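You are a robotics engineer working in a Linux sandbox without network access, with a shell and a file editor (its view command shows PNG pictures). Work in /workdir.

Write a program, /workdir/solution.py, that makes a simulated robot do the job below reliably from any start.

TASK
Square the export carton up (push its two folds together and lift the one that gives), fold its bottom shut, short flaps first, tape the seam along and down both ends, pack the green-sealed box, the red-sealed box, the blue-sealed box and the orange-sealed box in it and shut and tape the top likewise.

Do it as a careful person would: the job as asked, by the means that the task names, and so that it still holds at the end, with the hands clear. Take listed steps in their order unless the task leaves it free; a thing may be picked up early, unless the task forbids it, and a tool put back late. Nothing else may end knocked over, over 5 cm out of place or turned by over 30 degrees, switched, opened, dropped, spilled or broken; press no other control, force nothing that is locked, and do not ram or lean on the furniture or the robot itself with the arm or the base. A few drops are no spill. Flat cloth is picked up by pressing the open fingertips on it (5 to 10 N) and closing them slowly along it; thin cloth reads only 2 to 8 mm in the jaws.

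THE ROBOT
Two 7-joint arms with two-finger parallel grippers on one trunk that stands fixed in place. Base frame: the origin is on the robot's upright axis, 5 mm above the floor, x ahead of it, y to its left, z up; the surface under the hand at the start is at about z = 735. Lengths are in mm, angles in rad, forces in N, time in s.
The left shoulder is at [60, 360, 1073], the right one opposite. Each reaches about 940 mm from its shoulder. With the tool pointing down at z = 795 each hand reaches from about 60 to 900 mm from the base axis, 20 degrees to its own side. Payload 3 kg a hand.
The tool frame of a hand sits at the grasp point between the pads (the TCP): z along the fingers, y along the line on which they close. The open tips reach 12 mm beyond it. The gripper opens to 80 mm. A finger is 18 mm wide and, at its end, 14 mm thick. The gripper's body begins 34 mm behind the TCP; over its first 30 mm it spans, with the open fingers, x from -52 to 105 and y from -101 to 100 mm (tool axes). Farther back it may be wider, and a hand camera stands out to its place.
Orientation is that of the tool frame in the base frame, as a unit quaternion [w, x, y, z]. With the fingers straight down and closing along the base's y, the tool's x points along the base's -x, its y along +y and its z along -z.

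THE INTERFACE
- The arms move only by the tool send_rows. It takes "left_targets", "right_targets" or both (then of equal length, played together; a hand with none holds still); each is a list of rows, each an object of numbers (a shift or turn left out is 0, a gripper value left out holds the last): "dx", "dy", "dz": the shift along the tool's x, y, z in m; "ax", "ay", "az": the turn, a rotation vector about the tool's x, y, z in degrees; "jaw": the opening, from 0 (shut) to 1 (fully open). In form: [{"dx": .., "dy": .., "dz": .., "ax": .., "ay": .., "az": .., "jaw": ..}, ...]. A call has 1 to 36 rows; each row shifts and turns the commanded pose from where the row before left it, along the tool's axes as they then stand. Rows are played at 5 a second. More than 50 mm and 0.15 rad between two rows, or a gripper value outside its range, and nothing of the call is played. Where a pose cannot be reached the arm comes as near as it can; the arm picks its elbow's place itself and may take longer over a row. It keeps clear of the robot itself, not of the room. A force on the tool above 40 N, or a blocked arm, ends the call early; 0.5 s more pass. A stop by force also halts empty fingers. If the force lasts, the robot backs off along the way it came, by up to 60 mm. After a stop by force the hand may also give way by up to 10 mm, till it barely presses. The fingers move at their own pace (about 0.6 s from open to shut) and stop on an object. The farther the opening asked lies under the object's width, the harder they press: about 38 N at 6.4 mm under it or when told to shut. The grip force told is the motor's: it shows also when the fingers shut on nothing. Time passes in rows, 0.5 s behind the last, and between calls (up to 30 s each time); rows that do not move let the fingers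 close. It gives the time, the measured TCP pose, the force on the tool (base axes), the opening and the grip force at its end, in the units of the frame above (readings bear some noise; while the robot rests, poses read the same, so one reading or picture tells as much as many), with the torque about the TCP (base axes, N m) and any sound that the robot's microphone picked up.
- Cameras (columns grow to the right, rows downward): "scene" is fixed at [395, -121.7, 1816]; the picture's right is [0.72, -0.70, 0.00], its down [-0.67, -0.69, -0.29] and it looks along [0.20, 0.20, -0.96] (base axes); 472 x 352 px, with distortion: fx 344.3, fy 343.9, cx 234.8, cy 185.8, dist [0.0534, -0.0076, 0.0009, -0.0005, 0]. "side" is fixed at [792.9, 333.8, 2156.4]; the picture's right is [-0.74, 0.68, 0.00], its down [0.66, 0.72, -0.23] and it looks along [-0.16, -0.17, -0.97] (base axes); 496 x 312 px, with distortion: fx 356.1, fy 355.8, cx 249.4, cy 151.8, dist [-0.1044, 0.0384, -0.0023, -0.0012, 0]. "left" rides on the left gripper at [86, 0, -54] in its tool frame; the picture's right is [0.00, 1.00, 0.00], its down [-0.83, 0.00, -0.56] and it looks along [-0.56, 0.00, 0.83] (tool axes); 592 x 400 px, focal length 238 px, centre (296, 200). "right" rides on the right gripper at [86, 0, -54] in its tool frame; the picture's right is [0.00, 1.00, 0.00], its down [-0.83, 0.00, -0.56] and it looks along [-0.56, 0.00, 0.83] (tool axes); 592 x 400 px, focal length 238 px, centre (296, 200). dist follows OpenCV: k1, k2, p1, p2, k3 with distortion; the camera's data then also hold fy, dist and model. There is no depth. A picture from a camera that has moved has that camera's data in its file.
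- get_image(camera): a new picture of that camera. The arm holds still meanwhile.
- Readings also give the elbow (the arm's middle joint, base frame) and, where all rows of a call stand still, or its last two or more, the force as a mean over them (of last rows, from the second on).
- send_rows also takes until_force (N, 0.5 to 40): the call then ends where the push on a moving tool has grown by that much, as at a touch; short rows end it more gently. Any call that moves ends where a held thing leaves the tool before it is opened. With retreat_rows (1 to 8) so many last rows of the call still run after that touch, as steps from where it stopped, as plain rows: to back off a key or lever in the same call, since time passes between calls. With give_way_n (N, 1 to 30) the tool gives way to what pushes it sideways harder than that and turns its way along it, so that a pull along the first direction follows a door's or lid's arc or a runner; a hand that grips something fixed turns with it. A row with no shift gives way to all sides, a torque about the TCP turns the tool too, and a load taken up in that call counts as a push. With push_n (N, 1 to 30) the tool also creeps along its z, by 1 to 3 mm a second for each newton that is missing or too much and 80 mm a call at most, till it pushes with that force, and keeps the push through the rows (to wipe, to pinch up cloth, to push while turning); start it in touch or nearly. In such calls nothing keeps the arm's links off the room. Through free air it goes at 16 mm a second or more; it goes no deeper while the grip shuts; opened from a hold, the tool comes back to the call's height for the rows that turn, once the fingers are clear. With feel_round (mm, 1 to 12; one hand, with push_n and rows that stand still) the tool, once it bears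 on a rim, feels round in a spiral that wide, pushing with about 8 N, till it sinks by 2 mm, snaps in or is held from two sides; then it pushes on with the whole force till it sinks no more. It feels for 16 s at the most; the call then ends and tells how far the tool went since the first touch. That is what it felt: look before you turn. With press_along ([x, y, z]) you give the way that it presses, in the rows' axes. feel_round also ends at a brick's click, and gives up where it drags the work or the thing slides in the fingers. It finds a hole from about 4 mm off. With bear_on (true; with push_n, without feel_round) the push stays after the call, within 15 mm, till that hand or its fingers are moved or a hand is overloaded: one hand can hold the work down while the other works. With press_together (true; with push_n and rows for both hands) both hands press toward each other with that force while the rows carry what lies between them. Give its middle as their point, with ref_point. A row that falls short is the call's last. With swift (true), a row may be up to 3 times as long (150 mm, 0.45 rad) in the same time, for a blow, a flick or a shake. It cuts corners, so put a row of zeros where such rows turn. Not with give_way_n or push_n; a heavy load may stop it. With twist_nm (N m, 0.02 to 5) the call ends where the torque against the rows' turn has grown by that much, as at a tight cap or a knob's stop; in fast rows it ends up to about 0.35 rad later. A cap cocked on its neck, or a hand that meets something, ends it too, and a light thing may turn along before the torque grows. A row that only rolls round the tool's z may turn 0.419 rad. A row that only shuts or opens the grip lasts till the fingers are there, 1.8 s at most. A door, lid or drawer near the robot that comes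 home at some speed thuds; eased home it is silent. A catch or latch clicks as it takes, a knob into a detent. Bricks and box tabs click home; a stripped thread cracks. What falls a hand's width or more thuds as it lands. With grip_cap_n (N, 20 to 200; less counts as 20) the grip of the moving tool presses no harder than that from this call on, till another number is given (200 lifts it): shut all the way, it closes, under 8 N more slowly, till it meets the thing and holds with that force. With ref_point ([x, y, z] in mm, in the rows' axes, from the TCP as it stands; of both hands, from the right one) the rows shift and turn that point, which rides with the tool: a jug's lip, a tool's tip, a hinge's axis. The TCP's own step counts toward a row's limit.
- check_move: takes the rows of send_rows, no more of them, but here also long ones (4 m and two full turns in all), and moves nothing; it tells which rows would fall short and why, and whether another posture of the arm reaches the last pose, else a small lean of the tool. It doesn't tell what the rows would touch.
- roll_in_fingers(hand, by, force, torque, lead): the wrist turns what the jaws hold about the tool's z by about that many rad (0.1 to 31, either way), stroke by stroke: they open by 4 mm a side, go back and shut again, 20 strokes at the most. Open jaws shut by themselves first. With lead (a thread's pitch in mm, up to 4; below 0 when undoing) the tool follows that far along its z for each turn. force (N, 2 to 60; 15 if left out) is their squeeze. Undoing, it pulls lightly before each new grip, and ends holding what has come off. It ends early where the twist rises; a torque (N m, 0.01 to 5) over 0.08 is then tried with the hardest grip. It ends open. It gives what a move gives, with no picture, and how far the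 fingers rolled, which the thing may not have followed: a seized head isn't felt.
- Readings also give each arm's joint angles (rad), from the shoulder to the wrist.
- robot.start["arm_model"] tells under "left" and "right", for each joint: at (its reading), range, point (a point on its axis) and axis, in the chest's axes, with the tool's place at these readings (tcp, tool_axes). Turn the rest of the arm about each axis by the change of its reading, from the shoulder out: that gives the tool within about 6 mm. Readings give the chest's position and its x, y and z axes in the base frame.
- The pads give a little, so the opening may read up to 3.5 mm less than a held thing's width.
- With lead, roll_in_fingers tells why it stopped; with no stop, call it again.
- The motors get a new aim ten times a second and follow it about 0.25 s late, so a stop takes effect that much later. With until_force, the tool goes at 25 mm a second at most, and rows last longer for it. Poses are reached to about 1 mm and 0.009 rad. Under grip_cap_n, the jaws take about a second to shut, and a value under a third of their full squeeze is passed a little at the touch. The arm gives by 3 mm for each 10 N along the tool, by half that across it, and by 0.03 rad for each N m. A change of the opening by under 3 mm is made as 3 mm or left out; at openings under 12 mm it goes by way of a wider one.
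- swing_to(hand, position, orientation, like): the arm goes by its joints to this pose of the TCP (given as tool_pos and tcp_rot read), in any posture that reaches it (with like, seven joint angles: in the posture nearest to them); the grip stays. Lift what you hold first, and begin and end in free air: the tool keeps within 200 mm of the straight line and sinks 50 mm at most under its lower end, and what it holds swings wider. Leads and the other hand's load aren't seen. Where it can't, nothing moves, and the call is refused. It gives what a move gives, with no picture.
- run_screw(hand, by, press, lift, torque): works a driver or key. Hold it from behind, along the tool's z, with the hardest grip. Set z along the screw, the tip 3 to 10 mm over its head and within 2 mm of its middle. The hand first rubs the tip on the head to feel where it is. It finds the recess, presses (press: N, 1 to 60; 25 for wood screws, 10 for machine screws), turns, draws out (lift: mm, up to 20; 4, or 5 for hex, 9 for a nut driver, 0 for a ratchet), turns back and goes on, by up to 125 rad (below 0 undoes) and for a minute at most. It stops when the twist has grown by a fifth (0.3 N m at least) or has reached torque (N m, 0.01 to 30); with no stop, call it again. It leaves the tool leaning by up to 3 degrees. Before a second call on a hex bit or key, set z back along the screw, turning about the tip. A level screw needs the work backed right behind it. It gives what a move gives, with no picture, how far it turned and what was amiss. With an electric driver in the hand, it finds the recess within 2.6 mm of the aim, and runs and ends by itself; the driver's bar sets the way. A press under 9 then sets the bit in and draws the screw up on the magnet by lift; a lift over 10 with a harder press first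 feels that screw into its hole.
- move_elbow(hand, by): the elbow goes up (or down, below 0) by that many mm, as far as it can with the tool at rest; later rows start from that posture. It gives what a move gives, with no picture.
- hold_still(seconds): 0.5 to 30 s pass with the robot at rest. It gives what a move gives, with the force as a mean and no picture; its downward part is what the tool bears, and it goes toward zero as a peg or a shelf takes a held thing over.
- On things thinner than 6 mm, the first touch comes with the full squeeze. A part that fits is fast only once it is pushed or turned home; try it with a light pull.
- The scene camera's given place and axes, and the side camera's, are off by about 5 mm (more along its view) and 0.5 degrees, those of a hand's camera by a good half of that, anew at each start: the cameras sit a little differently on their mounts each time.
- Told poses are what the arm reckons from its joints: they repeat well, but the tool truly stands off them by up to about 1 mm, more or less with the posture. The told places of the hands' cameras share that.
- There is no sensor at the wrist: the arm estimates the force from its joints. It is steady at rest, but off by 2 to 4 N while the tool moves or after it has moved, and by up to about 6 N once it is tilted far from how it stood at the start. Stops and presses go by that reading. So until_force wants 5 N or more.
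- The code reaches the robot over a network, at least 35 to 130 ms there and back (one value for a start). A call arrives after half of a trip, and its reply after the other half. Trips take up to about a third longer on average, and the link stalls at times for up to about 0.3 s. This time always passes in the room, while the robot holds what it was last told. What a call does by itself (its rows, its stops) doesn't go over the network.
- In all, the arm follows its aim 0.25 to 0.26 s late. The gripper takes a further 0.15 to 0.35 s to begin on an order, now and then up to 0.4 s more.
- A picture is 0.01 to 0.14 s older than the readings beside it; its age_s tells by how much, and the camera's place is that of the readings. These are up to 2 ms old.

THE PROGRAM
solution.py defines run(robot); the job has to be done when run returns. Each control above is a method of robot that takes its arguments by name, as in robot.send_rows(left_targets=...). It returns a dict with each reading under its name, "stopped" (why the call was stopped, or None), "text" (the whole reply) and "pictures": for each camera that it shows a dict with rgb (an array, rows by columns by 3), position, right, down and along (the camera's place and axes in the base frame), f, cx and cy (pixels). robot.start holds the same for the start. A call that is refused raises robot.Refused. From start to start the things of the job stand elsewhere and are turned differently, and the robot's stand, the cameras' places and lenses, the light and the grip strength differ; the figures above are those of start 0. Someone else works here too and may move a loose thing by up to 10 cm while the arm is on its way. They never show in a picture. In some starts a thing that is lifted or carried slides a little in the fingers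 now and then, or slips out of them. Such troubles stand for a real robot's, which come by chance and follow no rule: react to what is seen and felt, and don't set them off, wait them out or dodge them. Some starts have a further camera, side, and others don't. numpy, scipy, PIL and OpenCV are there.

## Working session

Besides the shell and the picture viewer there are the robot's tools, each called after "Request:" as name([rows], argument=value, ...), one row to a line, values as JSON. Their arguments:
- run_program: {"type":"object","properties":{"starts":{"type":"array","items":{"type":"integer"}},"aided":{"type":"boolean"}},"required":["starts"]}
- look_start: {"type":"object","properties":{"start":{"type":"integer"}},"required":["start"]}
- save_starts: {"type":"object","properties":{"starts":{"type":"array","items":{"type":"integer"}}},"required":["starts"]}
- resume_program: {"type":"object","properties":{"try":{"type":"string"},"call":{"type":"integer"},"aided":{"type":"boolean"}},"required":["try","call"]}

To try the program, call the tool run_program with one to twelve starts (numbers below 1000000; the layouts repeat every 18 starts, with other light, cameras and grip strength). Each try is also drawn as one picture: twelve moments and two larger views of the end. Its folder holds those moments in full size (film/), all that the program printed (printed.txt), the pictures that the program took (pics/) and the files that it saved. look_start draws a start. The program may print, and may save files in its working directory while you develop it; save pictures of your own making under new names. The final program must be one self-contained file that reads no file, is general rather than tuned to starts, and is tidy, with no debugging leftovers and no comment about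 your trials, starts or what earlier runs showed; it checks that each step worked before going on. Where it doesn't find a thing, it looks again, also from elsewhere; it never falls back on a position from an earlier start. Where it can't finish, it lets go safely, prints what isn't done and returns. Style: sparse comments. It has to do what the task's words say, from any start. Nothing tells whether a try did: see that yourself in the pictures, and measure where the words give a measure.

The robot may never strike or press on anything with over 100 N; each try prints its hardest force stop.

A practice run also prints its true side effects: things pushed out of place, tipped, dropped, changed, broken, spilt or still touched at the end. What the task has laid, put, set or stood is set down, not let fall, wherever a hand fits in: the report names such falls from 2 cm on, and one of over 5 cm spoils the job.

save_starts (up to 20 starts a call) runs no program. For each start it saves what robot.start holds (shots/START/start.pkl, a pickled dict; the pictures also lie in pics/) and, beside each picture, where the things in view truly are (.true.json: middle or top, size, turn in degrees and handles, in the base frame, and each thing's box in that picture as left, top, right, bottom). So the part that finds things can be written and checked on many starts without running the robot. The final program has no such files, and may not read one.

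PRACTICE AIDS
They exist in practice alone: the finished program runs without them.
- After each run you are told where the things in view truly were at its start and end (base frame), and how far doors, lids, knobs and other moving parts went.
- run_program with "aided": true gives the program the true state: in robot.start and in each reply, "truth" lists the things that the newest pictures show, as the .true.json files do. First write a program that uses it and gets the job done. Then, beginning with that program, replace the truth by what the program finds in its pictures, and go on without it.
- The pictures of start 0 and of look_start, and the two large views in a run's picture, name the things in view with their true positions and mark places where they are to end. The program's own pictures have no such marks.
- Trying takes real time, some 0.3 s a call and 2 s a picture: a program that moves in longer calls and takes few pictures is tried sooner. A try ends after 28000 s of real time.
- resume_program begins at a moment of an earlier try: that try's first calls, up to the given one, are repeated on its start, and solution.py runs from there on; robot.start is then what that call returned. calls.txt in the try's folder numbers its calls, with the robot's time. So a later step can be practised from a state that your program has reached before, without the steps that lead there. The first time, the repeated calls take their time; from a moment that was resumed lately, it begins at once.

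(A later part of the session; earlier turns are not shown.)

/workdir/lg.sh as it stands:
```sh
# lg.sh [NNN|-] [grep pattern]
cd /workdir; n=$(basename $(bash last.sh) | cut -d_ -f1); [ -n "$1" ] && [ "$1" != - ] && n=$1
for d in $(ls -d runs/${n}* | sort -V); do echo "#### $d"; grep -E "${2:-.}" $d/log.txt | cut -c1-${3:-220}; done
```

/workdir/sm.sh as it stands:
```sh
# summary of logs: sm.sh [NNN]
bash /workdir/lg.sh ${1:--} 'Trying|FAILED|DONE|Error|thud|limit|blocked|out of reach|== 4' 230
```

```bash
cd /workdir && bash sm.sh
```

```text
#### runs/065_start1
== 4 square the carton up call 26 t 47.9 [450.  40. -28.]
DONE t 890.8
#### runs/065_start2
== 4 square the carton up call 26 t 48.6 [465. 120. -24.]
  116 take_gun l F[1 -2 -4] w49.0 Q[101 -42 -133 136 -80 16 -157]  the left forearm leant on something, up to 55 N hardest press of base, trunk or arm so far: 51 N stopped in row 7 (left hand): the arm was blocked
Trying to tape the bottom: stopped in row 7 (left hand): the arm was blocked; the commanded pose is now the measured one
  117 back_off l F[1 -1 -2] w49.0 Q[102 -42 -133 136 -80 16 -156] r F[0 2 0] w79.7  the left forearm leant on something, up to 40 N hardest press of base, trunk or arm so far: 51 N stopped in row 1 (left hand): the arm was blocked
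  272 fold_short_flaps l F[-1 0 2] w60.0 r F[0 0 3] w59.0  hardest press of base, trunk or arm so far: 51 N stopped in row 31 (left hand): the force on the tool passed its limit at 40 N (the readings are from after the stop)
Trying to fold the short top flaps: stopped in row 31 (left hand): the force on the tool passed its limit at 40 N (the readings are from after the stop); the commanded pose is now the measured one
  304 take_gun l F[-1 -3 -1] w49.9 Q[109 -41 -141 134 -82 12 -154]  the left forearm leant on something, up to 73 N hardest press of base, trunk or arm so far: 68 N stopped in row 7 (left hand): the arm was blocked (forearm on som
Trying to tape the top: stopped in row 7 (left hand): the arm was blocked (forearm on something outside); the commanded pose is now the measured one
DONE t 928.0
#### runs/065_start3
== 4 square the carton up call 26 t 49.5 [510.  40. -12.]
  50 open_carton l F[2 1 2] w80.0 r F[0 -2 2] w28.3 th28 stopped in row 32 (left hand): the force on the tool passed its limit at 40 N (the readings are from after the stop)
Trying to square the carton up: stopped in row 32 (left hand): the force on the tool passed its limit at 40 N (the readings are from after the stop); the commanded pose is now the measured one
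  55 press_on_carton l F[0 1 0] w80.0  the left forearm leant on something, up to 43 N stopped in row 2 (left hand): the arm was blocked (forearm on something outside)
Trying to square the carton up: stopped in row 2 (left hand): the arm was blocked (forearm on something outside); the commanded pose is now the measured one
  78 press_on_carton l F[1 0 0] w0.0 Q[70 -36 -52 146 -26 66 -17] r F[-1 -1 0] w0.0  the left forearm leant on something, up to 30 N stopped in row 11 (left hand): the arm was blocked (forearm on something outside)
Trying to square the carton up: stopped in row 11 (left hand): the arm was blocked (forearm on something outside); the commanded pose is now the measured one
  79 back_off l F[1 2 -1] w0.0 Q[66 -35 -47 145 -23 68 -19] r F[0 -1 -1] w0.0  the left forearm leant on something, up to 63 N hardest press of base, trunk or arm so far: 62 N stopped in row 3 (left hand): the arm was blocked (for
  84 press_on_carton l F[1 0 0] w0.0 r F[-2 -1 0] w0.0  the left forearm leant on something, up to 39 N hardest press of base, trunk or arm so far: 62 N stopped in row 10 (left hand): the arm was blocked (forearm on something outs
Trying to square the carton up: stopped in row 10 (left hand): the arm was blocked (forearm on something outside); the commanded pose is now the measured one
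FAILED square the carton up
#### runs/065_start4
== 4 square the carton up call 26 t 48.8 [450.  40. -28.]
  37 overview l F[0 -1 1] w0.0 r F[1 1 -1] w0.0  right hand out of reach, approached as far as the arm can: row 8 (row 8: the arm is stretched; short by 35.0 mm and 0.0 rad)
Trying to square the carton up: the left hand fell short of its pose
  38 back_off l F[-1 1 1] w0.0 r F[1 1 0] w0.0  right hand out of reach, approached as far as the arm can: row 1 (row 1: the arm is stretched; short by 8.0 mm and 0.0 rad)
  39 back_off l F[0 1 2] w0.0 r F[0 2 -1] w0.0  right hand out of reach, approached as far as the arm can: row 1 (row 1: the arm is stretched; short by 7.0 mm and 0.0 rad)
  40 back_off l F[0 1 1] w0.0 r F[-1 1 -2] w0.0  right hand out of reach, approached as far as the arm can: row 1 (row 1: the arm is stretched; short by 8.0 mm and 0.0 rad)
  41 overview l F[-1 0 1] w0.0 r F[0 0 2] w0.0  right hand out of reach, approached as far as the arm can: row 1 (row 1: the arm is stretched; short by 21.0 mm and 0.0 rad)
Trying to square the carton up: the left hand fell short of its pose
  42 back_off l F[-1 0 1] w0.0 r F[2 0 0] w0.0  right hand out of reach, approached as far as the arm can: row 2 (row 2: the arm is stretched; short by 13.0 mm and 0.0 rad)
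  43 back_off l F[-1 0 1] w0.0 r F[0 0 -1] w0.0  right hand out of reach, approached as far as the arm can: row 1 (row 1: the arm is stretched; short by 7.0 mm and 0.0 rad)
  44 back_off l F[-1 0 1] w0.0 r F[0 -1 0] w0.0  right hand out of reach, approached as far as the arm can: row 2 (row 2: the arm is stretched; short by 11.0 mm and 0.0 rad)
  45 overview l F[0 1 0] w0.0 r F[0 -1 -1] w0.0  right hand out of reach, approached as far as the arm can: row 1 (row 1: the arm is stretched; short by 21.0 mm and 0.0 rad)
Trying to square the carton up: the left hand fell short of its pose
  46 back_off l F[0 1 0] w0.0 r F[1 -1 0] w0.0  right hand out of reach, approached as far as the arm can: row 1 (row 1: the arm is stretched; short by 8.0 mm and 0.0 rad)
  47 overview l F[0 1 0] w0.0 r F[0 0 0] w0.0  right hand out of reach, approached as far as the arm can: row 1 (row 1: the arm is stretched; short by 25.0 mm and 0.0 rad)
Trying to square the carton up: the left hand fell short of its pose
FAILED square the carton up
```

```bash
cd /workdir && wc -l src/*.py && cat src/a_base.py src/b_move.py
```

```text
   74 src/a_base.py
  177 src/b_move.py
  164 src/c_see.py
   76 src/d_find.py
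   96 src/e_poses.py
  137 src/f_room.py
  561 src/g_job.py
    9 src/h_run.py
  120 src/z_dev.py
 1414 total
"""Erect a flat carton, tape its bottom, pack four sealed boxes in it and tape its top.

Lengths are in mm and angles in degrees. A pose is (position, rotation matrix[, jaw opening]).
"""
import contextlib
import functools
import itertools
import re

import cv2
import numpy as np
from scipy import ndimage
from scipy.spatial.transform import Rotation

X, Y, Z = np.eye(3)
FLAT = np.array([1.0, 1.0, 0.0])
SIDES = {"left": 1, "right": -1}
SEALS = ("green", "red", "blue", "orange")

LENGTH, WIDTH, HEIGHT, FLAP, BOARD = 209.5, 149.5, 151.0, 75.0, 3.5
HALF_FLAT, FLAT_TOP = (LENGTH + WIDTH) / 2, 13.1
BOX_TOP = 130.0
TIP, PALM = 12.0, 34.0
CAMERA, CAMERA_VIEW = np.array([86.0, 0.0, -54.0]), np.array([-0.56, 0.0, 0.83])
RIM_OVER, RIM_UPRIGHT = FLAP + HEIGHT, HEIGHT + 1.2
GUN_HUB, GUN_GRIP, GUN_ROLLER = np.array([[37.0, 9.8, 53.4], [-40.0, -17.5, 29.0], [141.5, -50.5, 29.0]])


class Trouble(Exception):
    """A step did not work."""


def vec(*values):
    return np.array(values, float)


def unit(v):
    return v / np.linalg.norm(v)


def sin(angle):
    return np.sin(np.radians(angle))


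def cos(angle):
    return np.cos(np.radians(angle))


def heading(v):
    return np.degrees(np.arctan2(v[1], v[0]))


def wrap(angle, period=360):
    return (angle + period / 2) % period - period / 2


def rot(axis, angle):
    return Rotation.from_rotvec(axis * np.radians(angle)).as_matrix()


def frame(z, x):
    z = unit(z)
    x = unit(x - z * (z @ x))
    return np.c_[x, np.cross(z, x), z]


def grid(*axes):
    return np.array(list(itertools.product(*axes)), float)


def raised(pose, by):
    return (pose[0] + Z * by,) + tuple(pose[1:])


# ---------------------------------------------------------------- moving

class Site:
    """A frame that stands on the table."""

    def __init__(self, x=0.0, y=0.0, turn=0.0, z=0.0):
        self.origin, self.axes = vec(x, y, z), rot(Z, turn)

    def world(self, points):
        return self.origin + points @ self.axes.T

    def local(self, points):
        return (points - self.origin) @ self.axes

    def pose(self, pose):
        return (self.world(pose[0]), self.axes @ pose[1]) + tuple(pose[2:])


class ArmModel:
    def __init__(self, start, hand):
        model, chest = start["arm_model"][hand], vec(*start["chest position"])
        self.rest, self.limits = vec(*model["at"]), np.array(model["range"]).T
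        self.points, self.axes = np.array(model["point"]) + chest, np.array([unit(vec(*a)) for a in model["axis"]])
        self.tool, self.tool_axes = vec(*model["tcp"]) + chest, np.array(model["tool_axes"]).T
        self.roll_sign = np.sign(self.axes[6] @ self.tool_axes[:, 2])

    def forward(self, joints):
        turn, shift, points, axes = np.eye(3), np.zeros(3), [], []
        steps = Rotation.from_rotvec(self.axes * (joints - self.rest)[:, None]).as_matrix()
        for point, axis, step in zip(self.points, self.axes, steps):
            points.append(turn @ point + shift)
            axes.append(turn @ axis)
            shift, turn = shift + turn @ (point - step @ point), turn @ step
        return turn @ self.tool + shift, turn @ self.tool_axes, np.array(points), np.array(axes)

    def posture(self, pose):
        """Elbow-up joint angles for the pose, and the degrees left to the nearest limit (below 0: no reach)."""
        bearing = heading(pose[0] - 200 * pose[1][:, 2] - self.points[0])
        joints = np.radians(vec(bearing * self.axes[0, 2], 0, 0, 115, 0, 60, 0))
        level = self.forward(joints)[1].T @ pose[1]
        joints[6] = self.roll_sign * np.arctan2(level[1, 0] - level[0, 1], level[0, 0] + level[1, 1])
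        for _ in range(25):
            tool, turn, points, axes = self.forward(joints)
            miss = np.r_[(pose[0] - tool) / 300, Rotation.from_matrix(pose[1] @ turn.T).as_rotvec()]
            slopes = np.r_[np.cross(axes, tool - points).T / 300, axes.T] * vec(1, 1, 0, 1, 1, 1, 1)
            step = slopes.T @ np.linalg.solve(slopes @ slopes.T + 1e-3 * np.eye(6), miss)
            joints += step / max(1, abs(step).max() / 0.4)
            if abs(miss).max() < 1e-3:
                break
        middle = self.limits[:, 6].mean()
        joints[6] = middle + wrap(joints[6] - middle, 2 * np.pi)
        spare = np.degrees(np.r_[joints - self.limits[0], self.limits[1] - joints, joints[3] - 0.6].min())
        return joints, spare if abs(miss).max() < 0.005 else -20 - 100 * abs(miss).max()


class Slipped(Trouble):
    """A held thing left the fingers."""


class Hands:
    def __init__(self, robot):
        self.robot, self.reply = robot, robot.start
        self.models = {hand: ArmModel(robot.start, hand) for hand in SIDES}
        self.aim = {hand: self.pose(hand) for hand in SIDES}
        self.loaded = set()
        self.heard = ""

    def read(self, hand, name):
        return np.array(self.reply[f"{hand}_{name}"], float)

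    def pose(self, hand):
        return self.read(hand, "tool_pos"), Rotation.from_quat(np.roll(self.read(hand, "tcp_rot"), -1)).as_matrix()

    def jaw(self, hand):
        return float(self.read(hand, "gripper_width"))

    def wait(self, seconds):
        self.reply = self.robot.hold_still(seconds=seconds)

    def paths(self, ways, step, turn):
        """Cut the hands' waypoints into equally many short steps; rolls go the way the wrist allows."""
        paths = {hand: [self.aim[hand]] for hand in ways}
        wrists = {hand: model.roll_sign * (self.read(hand, "joint angles")[6] - model.limits[:, 6].mean())
                  for hand, model in self.models.items()}
        for i in range(max(map(len, ways.values()))):
            legs, count = {}, 1
            for hand, way in ways.items():
                start, goal = paths[hand][-1], way[min(i, len(way) - 1)]
                change = start[1].T @ goal[1]
                lean = np.cross(Z, change[:, 2])
                lean *= np.arctan2(np.linalg.norm(lean), change[2, 2]) / (np.linalg.norm(lean) + 1e-12)
                roll = (Rotation.from_rotvec(-lean) * Rotation.from_matrix(change)).as_rotvec()[2]
                if abs(roll) > 0.6 and abs(wrists[hand] + roll) > np.pi:
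                    roll -= 2 * np.pi * np.sign(roll)
                wrists[hand] += roll
                legs[hand] = start, goal, lean, roll
                count = max(count, np.linalg.norm(goal[0] - start[0]) / step,
                            np.degrees(np.linalg.norm(lean + roll * Z)) / turn)
            for hand, (start, goal, lean, roll) in legs.items():
                for part in np.linspace(0, 1, int(np.ceil(count - 1e-6)) + 1)[1:]:
                    change = Rotation.from_rotvec(lean * part) * Rotation.from_rotvec(Z * roll * part)
                    paths[hand].append((start[0] + (goal[0] - start[0]) * part, start[1] @ change.as_matrix()) + goal[2:])
        return {hand: path[1:] for hand, path in paths.items()}

    def rows(self, hand, path):
        rows = []
        for before, pose in zip([self.aim[hand]] + path, path):
            shift = (pose[0] - before[0]) @ before[1] / 1000
            turn = np.degrees(Rotation.from_matrix(before[1].T @ pose[1]).as_rotvec())
            values = np.r_[shift, turn, np.clip(pose[2:], 0, 80) / 80].tolist()
            rows.append(dict(zip(("dx", "dy", "dz", "ax", "ay", "az", "jaw"), values)))
        return rows

    def move(self, site=Site(), left=None, right=None, step=35, turn=7, **options):
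        """Go through poses given in the site's frame. Tells whether an awaited touch ended the move."""
        ways = {hand: [site.pose(pose) for pose in (way if isinstance(way, list) else [way])]
                for hand, way in zip(SIDES, (left, right)) if way is not None}
        paths = self.paths(ways, step, turn)
        done, total = 0, max(map(len, paths.values()))
        while done < total:
            parts = {hand: path[done:done + 36] for hand, path in paths.items()}
            targets = {f"{hand}_targets": self.rows(hand, part) for hand, part in parts.items()}
            self.reply = self.robot.send_rows(**targets, **options)
            self.heard += self.reply["text"].partition("heard:")[2].split("\n")[0]
            stop = self.reply["stopped"]
            self.aim.update({hand: self.pose(hand) if stop else part[-1][:2] for hand, part in parts.items()})
            if not stop:
                self.check_arrival(paths)
                done += 36
            elif "left the tool" in stop:
                if any(f"({hand} hand)" in stop for hand in self.loaded):
                    raise Slipped(stop)
                done += int(re.search(r"\d+", stop).group())
            elif "until_force" in options and "as was asked" in stop:
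                return True
            else:
                self.aim = {hand: self.pose(hand) for hand in SIDES}
                raise Trouble(stop)
        return False

    def check_arrival(self, hands):
        for hand in hands:
            give = 8 + 0.6 * np.linalg.norm(self.read(hand, "force"))
            if np.linalg.norm(self.pose(hand)[0] - self.aim[hand][0]) > give:
                raise Trouble(f"the {hand} hand fell short of its pose")

    def swing(self, hand, pose):
        """Go by the joints, into the elbow-up posture."""
        self.reply = self.robot.swing_to(hand=hand, position=pose[0].tolist(),
                                         orientation=np.roll(Rotation.from_matrix(pose[1]).as_quat(), 1).tolist(),
                                         like=self.models[hand].posture(pose)[0].tolist())
        self.aim[hand] = self.pose(hand) if self.reply["stopped"] else pose[:2]
        if self.reply["stopped"]:
            raise Trouble(self.reply["stopped"])

    def travel(self, site, height, **goals):
        """Rise to a height over the table, go across and come down to the goals."""
        def lifted(pose):
            return raised(pose[:2], max(0, site.origin[2] + height - pose[0][2]))

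        goals = {hand: site.pose(goal) for hand, goal in goals.items()}
        self.move(**{hand: [lifted(self.aim[hand]), lifted(goal) + goal[2:], goal] for hand, goal in goals.items()})

    def grip(self, hand, force):
        self.move(**{hand: self.aim[hand] + (0,)}, grip_cap_n=force)
        self.loaded.add(hand)
        return self.jaw(hand)

    def release(self, hand, jaw):
        self.loaded.discard(hand)
        self.move(**{hand: [self.aim[hand] + (jaw,)] * 4})


def both(pose_for):
    return {hand: pose_for(side) for hand, side in SIDES.items()}
```

```bash
cd /workdir && cat src/e_poses.py src/f_room.py
```

```text
# ---------------------------------------------------------------- hand poses, each in its thing's frame

def leaning(out, lean):
    """Fingers down, with the wrist leant and the camera turned towards out."""
    return frame(-Z * cos(lean) - out * sin(lean), out)


def viewing(target, out, lean, distance):
    turn = leaning(out, lean)
    return target - turn @ (CAMERA + distance * CAMERA_VIEW), turn, 80


def slope(angle):
    return vec(cos(angle), 0, sin(angle))


def pusher(fold, lean):
    """Both open fingers against the fold that stays on the table."""
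    turn = leaning(X, -lean)
    return fold + 16 * sin(lean) * Z - turn @ vec(9, 0, TIP), turn, 80


def lifter(point, lean, jaw):
    """Jaws astride the fold that rises, the outer fingertip at the point."""
    turn = frame(-slope(90 - lean), Y)
    return point - turn @ vec(0, jaw / 2, TIP), turn, jaw


def astride(fold, corner, rise, lean, jaw):
    """One fingertip on each of the two walls that meet in the fold; the long one rises by rise."""
    short, long = -slope(corner + rise), -slope(rise)
    short_face, long_face = BOARD * slope(corner + rise - 90), BOARD * slope(rise + 90)
    depth = np.linalg.lstsq(np.c_[short, -long], jaw * slope(-lean) - short_face + long_face, rcond=None)[0][0]
    return lifter(fold + depth * short + short_face, lean, jaw)


def tipping(edge, angle):
    """Pinching the upper flap of a sleeve that lies along y and is tipped up about its far lower edge."""
    turn = rot(-X, angle)
    return edge + turn @ vec(0, -276, LENGTH + 1.5 * BOARD), turn @ frame(Y, X)


def station(out, rim):
    return out * 150 + (rim + 160) * Z, leaning(out, 12), 80


def on_flap(hinge, out, fold, radius, lean, inside=False, back=0):
    turn = leaning(out, lean)
    face, up = out * cos(fold) + Z * sin(fold), Z * cos(fold) - out * sin(fold)
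    if not inside and fold < -lean:
        return hinge + FLAP * up + BOARD * face + turn @ vec(9 + back, 0, FLAP - radius - TIP), turn, 60
    face, back = (-face, back) if inside else (face, back + BOARD)
    return hinge + radius * up + back * face + turn @ vec(9 * np.sign(face @ turn[:, 0]), 0, -TIP), turn, 60


def in_long_flap(rim, side, fold, back=0):
    return on_flap(vec(0, side * WIDTH / 2, rim), side * Y, fold, 62, np.interp(fold, (-40, 0), (20, 14)), True, back)


def on_long_flap(rim, side, fold, back=0):
    radius = np.interp(fold, (-50, 0, 30, 90), (62, 52, 54, 42))
    lean = np.interp(fold, (-15, 0, 40, 90), (0, 5, 18, 25))
    return on_flap(vec(-20 * side, side * WIDTH / 2, rim), side * Y, fold, radius, lean, back=back)


def on_short_flap(rim, side, fold, back=0):
    radius, lean = np.interp(fold, (50, 135, 165), (60, 40, 32)), np.interp(fold, (20, 100, 150), (6, 22, 12))
    return on_flap(vec(-side * LENGTH / 2, 0, rim - BOARD), -side * X, fold, radius, lean, back=back)


def holding_down(point, bearing, lean):
    turn = leaning(rot(Z, bearing) @ X, lean)
    return point - turn @ vec(9, 0, TIP), turn, 80


def squeezing(side, middle, roll, gap):
    """The left hand lies level and rolls the carton; the right one is its pivot."""
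    wall = WIDTH / 2 + BOARD + gap
    if side < 0:
        turn = leaning(-Y, 45)
        return middle - wall * Y - turn @ vec(-9, 0, TIP), turn, 0
    camera, dip = rot(Y, roll) @ -Z, -6 * cos(roll)
    turn = frame(-Y * cos(dip) - camera * sin(dip), camera)
    return middle + (wall + abs(9 * sin(dip))) * Y - turn @ (TIP * Z), turn, 60


def on_gun():
    return GUN_GRIP, leaning(X, -16)


def rolling(roller, steep):
    """Holding the gun upright over the seam, its roller at the given point and its handle rising by steep."""
    gun = frame(Y, -slope(steep))
    return roller + gun @ (GUN_GRIP - GUN_ROLLER) + 2.5 * Z, gun @ on_gun()[1]


# ---------------------------------------------------------------- choosing places to work

HAND_BALLS = np.r_[grid((0,), (-45, 45), (-5,), (15,)), grid((0,), (-75, -38, 0, 38, 75), (-60, -78), (27,)),
                   [[-38, 0, -55, 20], [88, 0, -60, 21], [0, 0, -135, 48], [0, 0, -215, 70]]]
GUN_PARTS = ((-154, -30, 0), (-20, -5, 46)), ((-25, -46, 0), (92, 65, 58)), ((80, -63, 0), (154, 10, 58))
STAND_PART = (-97, -120, 0), (97, 120, BOX_TOP)


def hand_balls(poses):
    return np.concatenate([np.c_[pose[0] + HAND_BALLS[:, :3] @ pose[1].T, HAND_BALLS[:, 3]] for pose in poses])


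def slab_balls(half_length, half_width, height):
    return grid(np.linspace(-half_length, half_length, 13), np.linspace(-half_width, half_width, 11), (height,), (0,))


FLAT_BALLS = slab_balls(HALF_FLAT, HEIGHT / 2 + FLAP, 8)


class Room:
    """The table's front edge, the wall at its left and what stands on it."""

    def __init__(self, shots, table, carton, gun, stand):
        self.table = table
        self.blocks = [(gun, *part) for part in GUN_PARTS] + [(stand, *STAND_PART)]
        self.corner = vec(150, -600)
        cells = grid(np.arange(150, 1150, 10), np.arange(-600, 1000, 10), (table,)).reshape(100, 160, 3)
        known = [carton] + [site.world(block(vec(*low) - 15, vec(*high) + 15)) for site, low, high in self.blocks]
        bare, other = np.zeros((2, 100, 160), bool)
        for shot in shots:
            view = shot.open.copy()
            for faces in known:
                cv2.fillConvexPoly(view, cv2.convexHull(np.int32(shot.pixels(faces.reshape(-1, 3)))), 0)
            seen, warm = shot.at(view, cells) > 0.99, shot.at(cv2.blur(shot.warm, (5, 5)), cells)
            bare |= seen & (warm < -0.19)
            other |= seen & (warm > -0.1)
        bare = ndimage.binary_opening(bare, iterations=2)
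        pieces = ndimage.label(bare | ~other)[0]
        top = cells[bare & (pieces == np.bincount(pieces[bare]).argmax())]
        sides = min((rot(Z, turn)[:, :2] * vec(-1, 1) for turn in range(-15, 16)),
                    key=lambda normals: ((top - vec(650, 100, 0)) @ normals).max(axis=0).sum())
        self.front, self.wall = ((normal, (top @ normal).max()) for normal in sides.T)
        other &= ~bare & (self.within(self.front, cells) > 40) & (self.within(self.wall, cells) > 40)
        self.others = ndimage.distance_transform_edt(~ndimage.binary_opening(other, iterations=2)) * 10

    @staticmethod
    def within(border, points):
        return border[1] - points @ border[0]

    def clearance(self, balls, places):
        """The least gap round balls (x, y, z, radius) that are set down at each place (x, y, heading)."""
        turns = Rotation.from_rotvec(np.radians(places[:, 2:]) * Z).as_matrix()
        points = balls[:, :3] @ turns.transpose(0, 2, 1) + (places * FLAT + self.table * Z)[:, None]
        cell = np.clip(np.int32(np.round((points[..., :2] - self.corner) / 10)), 0, np.array(self.others.shape) - 1)
        gaps = [self.within(self.wall, points) + 10, self.others[cell[..., 0], cell[..., 1]] + 0.25 * balls[:, 2]]
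        for site, low, high in self.blocks:
            outside = np.maximum(low - site.local(points), site.local(points) - high)
            gaps.append(np.linalg.norm(np.maximum(outside, 0), axis=-1)
                        + np.minimum(outside[..., :2].max(axis=-1), 0) * (outside[..., 2] <= 0))
        return (np.min(gaps, axis=0) - balls[:, 3]).min(axis=1)


def best_place(room, models, places, balls, poses, worth):
    """The place that leaves most room round the hands and at the joints' limits."""
    balls = np.r_[balls, hand_balls(poses["left"] + poses["right"])]
    worth = worth - 30 * np.exp(-room.clearance(balls, places) / 8)
    best, best_worth = places[0], -np.inf
    for i in np.argsort(-worth)[:120]:
        if worth[i] <= best_worth:
            break
        site = Site(*places[i], room.table)
        spare = min(models[hand].posture(site.pose(pose))[1] for hand in SIDES for pose in poses[hand])
        if worth[i] - 30 * np.exp(-spare / 5) > best_worth:
            best, best_worth = places[i], worth[i] - 30 * np.exp(-spare / 5)
    return best


def opening_place(room, models, here):
    places = np.r_[[here], grid(np.arange(440, 660, 20), np.arange(0, 300, 20), (here[2], -138, -125, -110))]
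    places = places[(room.within(room.front, places * FLAT) > 140) & (abs(places[:, 2] + 114) < 31)]
    poses = {"left": [pusher(-HALF_FLAT * X, 5), pusher(-100 * X, 40), pusher(-150 * X + 100 * Z, 20)],
             "right": [lifter(vec(HALF_FLAT + 10, 0, 8), 12, 60), lifter(vec(HALF_FLAT, 0, 14), 25, 56),
                       lifter(vec(HALF_FLAT, 0, 280), 34, 28)]}
    change = abs(places - here)
    effort = np.linalg.norm(change, axis=1) / 150 + 3 * change.any(axis=1) + 2 * (change[:, 2] > 0)
    return best_place(room, models, places, FLAT_BALLS, poses, -effort)


def slide_via(room, here, goal):
    """Where to slide the flat carton, unturned, so that both legs of its way to the goal are clear."""
    vias = np.r_[[here, (*goal[:2], here[2])], here + grid(range(-180, 61, 30), range(-120, 121, 30), (0,))]
    ways = np.concatenate([np.linspace(here, vias, 8), np.linspace(vias, goal, 8)])
    gaps = room.clearance(FLAT_BALLS, ways.reshape(-1, 3)).reshape(16, -1)
    cost = np.exp(-gaps / 8).sum(axis=0) + np.linalg.norm(np.diff(ways, axis=0), axis=2).sum(axis=0) / 300
    if goal[2] != here[2]:
        cost += np.exp((75 - gaps[8]) / 25) / 3
    cost[2:] += 0.3
    return vias[cost.argmin()]


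def dragging_hands(room, here, goal):
    """One fingertip on the carton's middle to shift it, or two on its flaps to turn it as well."""
    if goal[2] == here[2]:
        return {"left": (TIP * Z, leaning(rot(Z, 150 - here[2]) @ X, 0), 0)}
    way = np.linspace(here, goal, 5)
    choices = []
    for spots in itertools.permutations(grid((-125, -70, 70, 125), (-110, 110), (TIP,)), 2):
        across = spots[0] - spots[1]
        apart = min((rot(Z, place[2]) @ across)[1] for place in way)
        poses = {hand: (spot, leaning(side * unit(across), 4), 0) for (hand, side), spot in zip(SIDES.items(), spots)}
        gap = room.clearance(hand_balls(poses.values()), way).min()
        choices.append((min(apart, 230) + 6 * min(gap, 20) - Site(*here).world(spots[1])[0] / 10, poses))
    return max(choices, key=lambda choice: choice[0])[1]


def squaring_place(room, models, work):
    places = grid(np.arange(410, 560, 15), np.arange(0, 260, 15), (work[2] - 155,))
    places = places[room.within(room.front, places * FLAT) > 50]
    poses = {"left": [tipping(vec(-75, 149 - back, 0), 0) for back in (0, 50)],
             "right": [lifter(vec(15, 0, 350), 0, 30), lifter(vec(15, 0, 145), 0, 30)]}
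    balls = np.r_[slab_balls(170, 155, 60), slab_balls(160, 155, 10)]
    return best_place(room, models, places, balls, poses, -np.linalg.norm((places - work + 60 * X)[:, :2], axis=1) / 100)


def work_place(room, models):
    places = grid(np.arange(450, 561, 15), np.arange(40, 261, 20), np.arange(-32, -11, 4))
    places = places[room.within(room.front, places * FLAT) > 135]
    poses = both(lambda side: [squeezing(side, 128 * Z, 0, 20), squeezing(side, 101 * Z, 180, 20),
                               raised(on_short_flap(RIM_OVER, side, 0, 15), 45),
                               on_short_flap(RIM_UPRIGHT, side, 0, 15), in_long_flap(RIM_UPRIGHT, side, -90)])
    poses["left"] += [rolling(vec(x, 0, rim - 68), steep) for rim in (RIM_OVER, RIM_UPRIGHT)
                      for x, steep in ((-126, 98), (118, 42))]
    poses["left"] += [Site(turn=-155).pose(tipping(-106 * Y, 36)), rolling(vec(160, 120, RIM_UPRIGHT - 20), 58)]
    poses["right"].append(holding_down(vec(0, -62, RIM_OVER), -90, 45))
    return best_place(room, models, places, slab_balls(110, 80, 10), poses, 0)
```

```bash
cd /workdir && sed -n 1,300p src/g_job.py
```

```text
# ---------------------------------------------------------------- the job

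def flap_folds(bottom=(0, 0), top=(0, 0)):
    """Folds of all flaps from those of each end's long and short ones."""
    return vec(*bottom, *bottom, *top, *top)


def require(condition, otherwise):
    if not condition:
        raise Trouble(otherwise)


class Job:
    def __init__(self, robot):
        self.hands = Hands(robot)
        self.eyes = {hand: Eye() for hand in SIDES}
        self.table = 738.0
        self.tries = 0
        self.lie, self.carton, self.folds = "flat", None, flap_folds()
        self.gun, self.gun_home, self.boxes = None, None, {}
        self.survey, self.room, self.work = [], None, None

    @property
    def bench(self):
        return Site(z=self.table)

    @property
    def site(self):
        return Site(*self.carton[:3], self.table)

    @property
    def rim(self):
        return RIM_UPRIGHT if self.lie == "upright" else RIM_OVER

    def move(self, **ways):
        return self.hands.move(self.site, **ways)

    def shots(self, *hands):
        return [Shot(self.hands.robot.get_image(camera=hand)["pictures"][hand], self.eyes[hand],
                     self.hands.pose(hand) + (self.hands.jaw(hand),)) for hand in hands or SIDES]

    def overview(self, *hands):
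        """Go to where the cameras see the whole table; to another such place at each new try."""
        shift = (vec(0, 0, 0), vec(-60, 50, -30), vec(40, -60, -20))[self.tries % 3]
        goals = {hand: (vec(505, 100 + 200 * SIDES[hand], 400) + shift, leaning(-X, -14), 80) for hand in hands or SIDES}
        self.hands.travel(self.bench, 370, **goals)

    def park_right(self):
        self.hands.travel(self.bench, 370, right=(vec(520, -360, 370), leaning(-X, 0), 80))

    def stations(self):
        self.hands.travel(self.site, self.rim + 130,
                          **both(lambda side: station(rot(Z, 15 * (self.tries % 2)) @ Y * side, self.rim)))

    def see_carton(self, *hands):
        """Measure the carton afresh and tell how far it has moved."""
        shots, model, flat = self.shots(*hands), carton_model(self.lie, self.table), self.lie == "flat"
        guess = np.r_[self.carton[:4], 0, self.folds]
        spread = np.r_[20, 20, 8, 4, 0, np.where((self.folds == 0) | (self.folds == 90), 0 if flat else 2.5, 10)]
        state, match = fit(shots, "brown", model, guess, spread)
        if match < 0.7:
            anew = fit(shots, "brown", model, search(shots, "brown", model, guess, 130, range(-36, 37, 6), 10), spread)
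            state, match = anew if anew[1] > match + 0.08 else (state, match)
        require(match > 0.3, f"the carton does not look as it should (match {match:.2f})")
        moved = np.linalg.norm((state - self.carton)[:3] * vec(1, 1, 3))
        if len(shots) > 1 or moved > 12:
            self.carton = state
        return moved

    @staticmethod
    def close_in(go, see):
        """Approach a thing until it is still where it was last seen."""
        for _ in range(4):
            go()
            if see() < 15:
                return
        raise Trouble("a thing keeps moving")

    def inspect(self):
        self.close_in(self.stations, self.see_carton)

    def squeeze(self):
        return (self.hands.read("left", "force") - self.hands.read("right", "force")) @ self.site.axes / 2

    def feel_down(self, hand, depth, force=8):
        return self.hands.move(**{hand: raised(self.hands.aim[hand], -depth)}, step=2, until_force=force)

    # finding the things

    def find_carton(self):
        self.overview()
        shots, model = self.shots(), carton_model("flat", self.table)
        spread = np.r_[30, 30, 10, 0, 10, np.zeros(8)]
        guess = search(shots, "brown", model, np.r_[580, 130, 0, 2.1, 0, self.folds], 340, range(-220, -40, 6))
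        state, match = fit(shots, "brown", model, guess, spread)
        require(match > 0.35, "no flat carton is in view")
        state[2] = max(state[2] - vec(0, 180), key=lambda turn: slot_depth(shots, vec(*state[:2], turn, self.table + state[4])))
        middle = (vec(*state[:2], 0) + vec(520, 80, 0)) / 2
        for bearing, aside, lean in ((130, 70, -8), (70, 10, 0)):
            self.hands.move(self.bench, **both(
                lambda side: viewing(middle + side * aside * Y, rot(Z, side * bearing) @ X, lean, 400)))
            shots += self.shots()
        state = self.calibrate(shots, state, spread)
        self.carton, self.survey = state, shots
        self.overview("right")
        tips = dragging_hands(None, state, state)
        self.press_on_carton(tips)
        self.table = self.hands.pose("left")[0][2] - TIP - FLAT_TOP
        self.overview("left")
        self.calibrate(shots, state, spread * (np.arange(13) < 3))

    def calibrate(self, shots, guess, spread):
        eyes = list(self.eyes.values())
        state, match = fit(shots, "brown", carton_model("flat", self.table), guess, spread, eyes)
        require(match > 0.85, "the views of the flat carton disagree")
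        for eye, mount in zip(eyes, state[13:].reshape(2, 6)):
            eye.mount = mount
        self.table += state[4]
        return np.r_[state[:4], 0, self.folds]

    def see_gun(self, reach=130):
        def model(state):
            return Site(*state, self.table).world(gun_faces())

        shots = self.shots("left")
        guess = vec(660, 490, 0) if self.gun is None else self.gun
        state, match = fit(shots, "red", model, search(shots, "red", model, guess, reach, range(-48, 49, 8), 8), (9, 9, 5))
        require(match > 0.45, "the tape gun is not in view")
        self.gun = state
        self.survey += shots
        return np.linalg.norm((state - guess) * vec(1, 1, 3))

    def over_gun(self):
        self.hands.travel(Site(*self.gun, self.table), 330, left=viewing(vec(0, -30, 30), rot(Z, 15) @ X, -24, 290))

    def find_gun(self):
        self.hands.travel(self.bench, 370, left=viewing(vec(620 + 60 * self.tries, 370, 0), -X, -8, 500))
        self.see_gun(280)
        self.close_in(self.over_gun, self.see_gun)
        self.gun_home = self.gun
        self.overview("left")

    def view_from_above(self, hand, point):
        out = unit((self.hands.models[hand].points[0] - point) * FLAT)
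        views = [viewing(self.bench.local(point), out, lean, 290 + 30 * self.tries) for lean in range(-15, 31, 5)]
        view = max(views, key=lambda pose: min(self.spare(hand, [self.bench.pose(pose)]), 10))
        self.hands.travel(self.bench, 330, **{hand: view})

    def spare(self, hand, poses):
        return min(self.hands.models[hand].posture(pose)[1] for pose in poses)

    def find_boxes(self):
        self.overview("right")
        shots = self.shots("right")
        near, _, score = max((find_box(shots, seal, vec(650, -150, self.table + BOX_TOP), 350) for seal in SEALS),
                             key=lambda found: found[2])
        require(score > 0.3, "no sealed box is in view")
        self.view_from_above("right", near)
        shots = self.shots("right")
        for seal in SEALS:
            self.see_box(shots, seal, near, 260)
        self.survey += shots
        self.overview("right")

    def see_box(self, shots, seal, near, reach):
        top, turn, score = find_box(shots, seal, near, reach)
        require(score > 0.35, f"the {seal}-sealed box is not in view")
        self.boxes[seal] = fit_box(shots[0], top, turn)
        return np.linalg.norm(top - near)

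    def map_room(self):
        tops, turns = zip(*self.boxes.values())
        stand = Site(*np.mean(tops, axis=0)[:2], turns[1], self.table)
        self.room = Room(self.survey, self.table, carton_model("flat", self.table)(self.carton),
                         Site(*self.gun, self.table), stand)
        self.work = work_place(self.room, self.hands.models)

    # squaring the carton up

    def press_on_carton(self, tips):
        hover = {hand: raised(tip, 170) for hand, tip in tips.items()}
        self.close_in(lambda: self.hands.travel(self.site, 200, **hover), self.see_carton)
        self.move(**{hand: raised(tip, 35) for hand, tip in tips.items()}, step=20)
        for hand in tips:
            require(self.feel_down(hand, 50), "the fingertip did not meet the carton")

    def make_room(self):
        """Slide the flat carton to where both hands fit beside its folds."""
        for _ in range(6):
            self.overview()
            self.see_carton()
            here = self.carton[:3]
            goal = opening_place(self.room, self.hands.models, here)
            if (goal == here).all():
                return
            via = slide_via(self.room, here, goal)
            goal = goal if np.linalg.norm(via - here) < 35 else via
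            tips = dragging_hands(self.room, here, goal)
            self.press_on_carton(tips)
            if np.linalg.norm(self.carton[:3] - here) < 15:
                held = {hand: (self.site.local(self.hands.aim[hand][0]) - 4 * Z, tip[1]) for hand, tip in tips.items()}
                way = [Site(*place, self.table) for place in np.linspace(self.carton[:3], goal + unit(goal - here) * 3, 6)]
                self.hands.move(**{hand: [site.pose(pose) for site in way] for hand, pose in held.items()}, step=8, turn=2)
        raise Trouble("the flat carton would not slide clear")

    def open_carton(self):
        """Push the folds together, lift the one that gives and pinch it."""
        near, far = -HALF_FLAT * X, HALF_FLAT * X
        self.close_in(lambda: self.hands.travel(self.site, 220, left=pusher(near + vec(90, 0, 220), 20),
                                                right=lifter(far + vec(0, 0, 220), 12, 60)), self.see_carton)
        self.move(left=[pusher(near + vec(-10, 0, 80), 5), pusher(near + vec(-5, 0, 25), 5)],
                  right=[lifter(far + vec(8, 0, 80), 12, 60), lifter(far + vec(5, 0, 25), 12, 60)], step=20)
        self.move(left=pusher(near + vec(-4, 0, 1), 5), right=lifter(far + vec(4, 0, 8), 12, 60), step=5)
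        self.move(left=pusher(near + vec(17, 0, -1), 5), right=lifter(far + vec(-17, 0, 10), 12, 60), step=2)

        def hinged(corner, press):
            rising = far + (BOARD + WIDTH * sin(corner)) * Z
            sliding = far - (LENGTH + WIDTH * cos(corner)) * X
            return (pusher(sliding + press * X, np.interp(corner, (20, 70), (5, 43))),
                    lifter(rising - press * unit(rising - sliding - 2 * Z), 12, 60))

        def tilted(corner, rise, jaw, press=1):
            span = LENGTH * slope(rise) + WIDTH * slope(rise + corner)
            rising, lean = far + (6 + span[2]) * Z, 25 + rise / 4.5
            hook = lifter(rising - 24 * slope(90 - lean) + 2 * X, lean, jaw)
            return (pusher(far + (press - span[0]) * X, min(43, 8 + rise)),
                    astride(rising, corner, rise, lean, jaw) if rise > 20 else hook)

        def follow(pairs, **pace):
            self.move(**dict(zip(SIDES, map(list, zip(*pairs)))), **pace)

        follow([hinged(corner, np.interp(corner, (8, 22, 45, 60), (17, 12, 6, 4)))
                for corner in (4, 8, 14, 22, 32, 45, 60)], step=5, turn=3)
        follow([hinged(*stage) for stage in ((45, 1), (30, -1), (20, -4), (15, -8))], step=8)
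        self.move(right=lifter(far + vec(-6, 0, 14), 25, 56), step=5)
        self.move(left=hinged(10, 16)[0], step=3)
        follow([tilted(22, 0, 50, 12)], step=5)
        require(self.squeeze() @ X < -4, "the fold slipped off the finger")
        follow([tilted(*stage) for stage in ((30, 8, 45, 4), (34, 18, 40), (34, 28, 34), (32, 40, 28))], step=7)
        backing = self.site.local(self.hands.aim["left"][0])
        follow([((backing - 2 * i * X, leaning(X, -43)), tilted(32, 40, 28)[1][:2] + (0,)) for i in range(6)],
               grip_cap_n=20)
        self.hands.loaded.add("right")
        require(5 < self.hands.jaw("right") < 14, "the carton's fold is not in the fingers")
        self.move(left=pusher(vec(-150, 0, 100), 20), right=lifter(vec(60, 0, 380), 0, 0), step=15)

    def square_up(self):
        """Stand the opened sleeve on one fold and press the other down past square, so that it stays square."""
        self.make_room()
        self.open_carton()
        place = squaring_place(self.room, self.hands.models, self.work)
        spot, hands = Site(*place, self.table), self.hands
        aside = self.site.pose(pusher(vec(-200, 0, 360), 0))
        hands.move(left=[aside, (vec(600, max(aside[0][1], 380), aside[0][2]), aside[1])])
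        hands.move(spot, right=[lifter(380 * Z, 0, 0), lifter(350 * Z, 0, 0)], step=20)
        require(self.feel_down("right", 50, 6) and hands.jaw("right") > 5, "the sleeve did not come down on its fold")
        hands.release("right", 34)

        def diamond(corner):
            span = LENGTH * X + WIDTH * slope(corner)
            top, rise = np.linalg.norm(span) * Z, 90 - np.degrees(np.arctan2(span[2], span[0]))
            if corner < 75:
                return top - PALM * Z, lifter(top, 0, 0)[1], 14 + 100 * sin(corner / 2) / cos(corner / 2)
            return astride(top - Z, corner, rise, (90 - rise - corner / 2) * 0.6, np.interp(corner, (80, 120), (76, 30)))

        hands.move(spot, right=[diamond(corner) for corner in (25, 35, 45, 55, 65)], step=2)
        hands.move(spot, right=[diamond(corner) for corner in (80, 90, 100, 110, 120, 135)], step=5)
        hands.wait(12)
        hands.move(spot, right=[astride(vec(-WIDTH, 0, BOARD) + LENGTH * slope(180 - corner), corner, 180 - corner, -10, 30)
                                for corner in (125, 110, 95, 85)], step=8)
        self.lie = "lying"
        self.carton = np.r_[spot.world(-WIDTH / 2 * X)[:2], place[2], 91, 0, self.folds]

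    def stand_up(self):
        """Tip the sleeve onto its top flaps by one bottom flap and turn it to the place of work."""
        hands, edge = self.hands, 149 * Y
        self.overview("right")
        self.see_carton()
        require(abs(self.carton[3] - 90) < 12, "the sleeve did not stay square")
        hands.travel(self.site, 370, right=viewing(vec(0, 30, 110), rot(Z, 20) @ Y, 5, 430))
        hands.travel(self.site, 340, left=raised(tipping(edge - 60 * Y, 0), 130)[:1] + (leaning(X, 0), 40))
        hands.swing("left", self.site.pose(raised(tipping(edge - 50 * Y, 0), 90)))
        self.close_in(lambda: self.move(left=tipping(edge - 50 * Y, 0)), lambda: self.see_carton("right"))
        edge = edge - LENGTH / 2 * cos(self.carton[3]) * X
        self.move(left=tipping(edge, 0), step=10)
        require(2 < hands.grip("left", 20) < 6, "the flap is not in the fingers")
        self.park_right()
        pivot = self.site.local(vec(*self.work[:2], self.table)) - 106 * Y
        self.move(left=[tipping(edge + (pivot - edge + 15 * Z) * part, 36 * part) for part in np.linspace(0, 1, 8)],
                  step=12, turn=3)
        self.move(left=[tipping(pivot - 2 * Z, angle) for angle in (36, 45, 55, 65, 75, 85)] + [tipping(pivot, 90)],
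                  step=6, turn=2)
        start = Site(*self.work[:2], self.carton[2] + 90, self.table)
        held = start.local(hands.aim["left"][0]), start.axes.T @ hands.aim["left"][1]
        way = [Site(*self.work[:2], turn, self.table) for turn in np.linspace(self.carton[2] + 90, self.work[2] + self.carton[3] - 90, 12)]
        hands.move(left=[site.pose(raised(held, 12)) for site in way] + [way[-1].pose(raised(held, 2))], step=8, turn=4)
        hands.release("left", 30)
        self.lie = "over"
        self.carton[:4] = *self.work, 90
```

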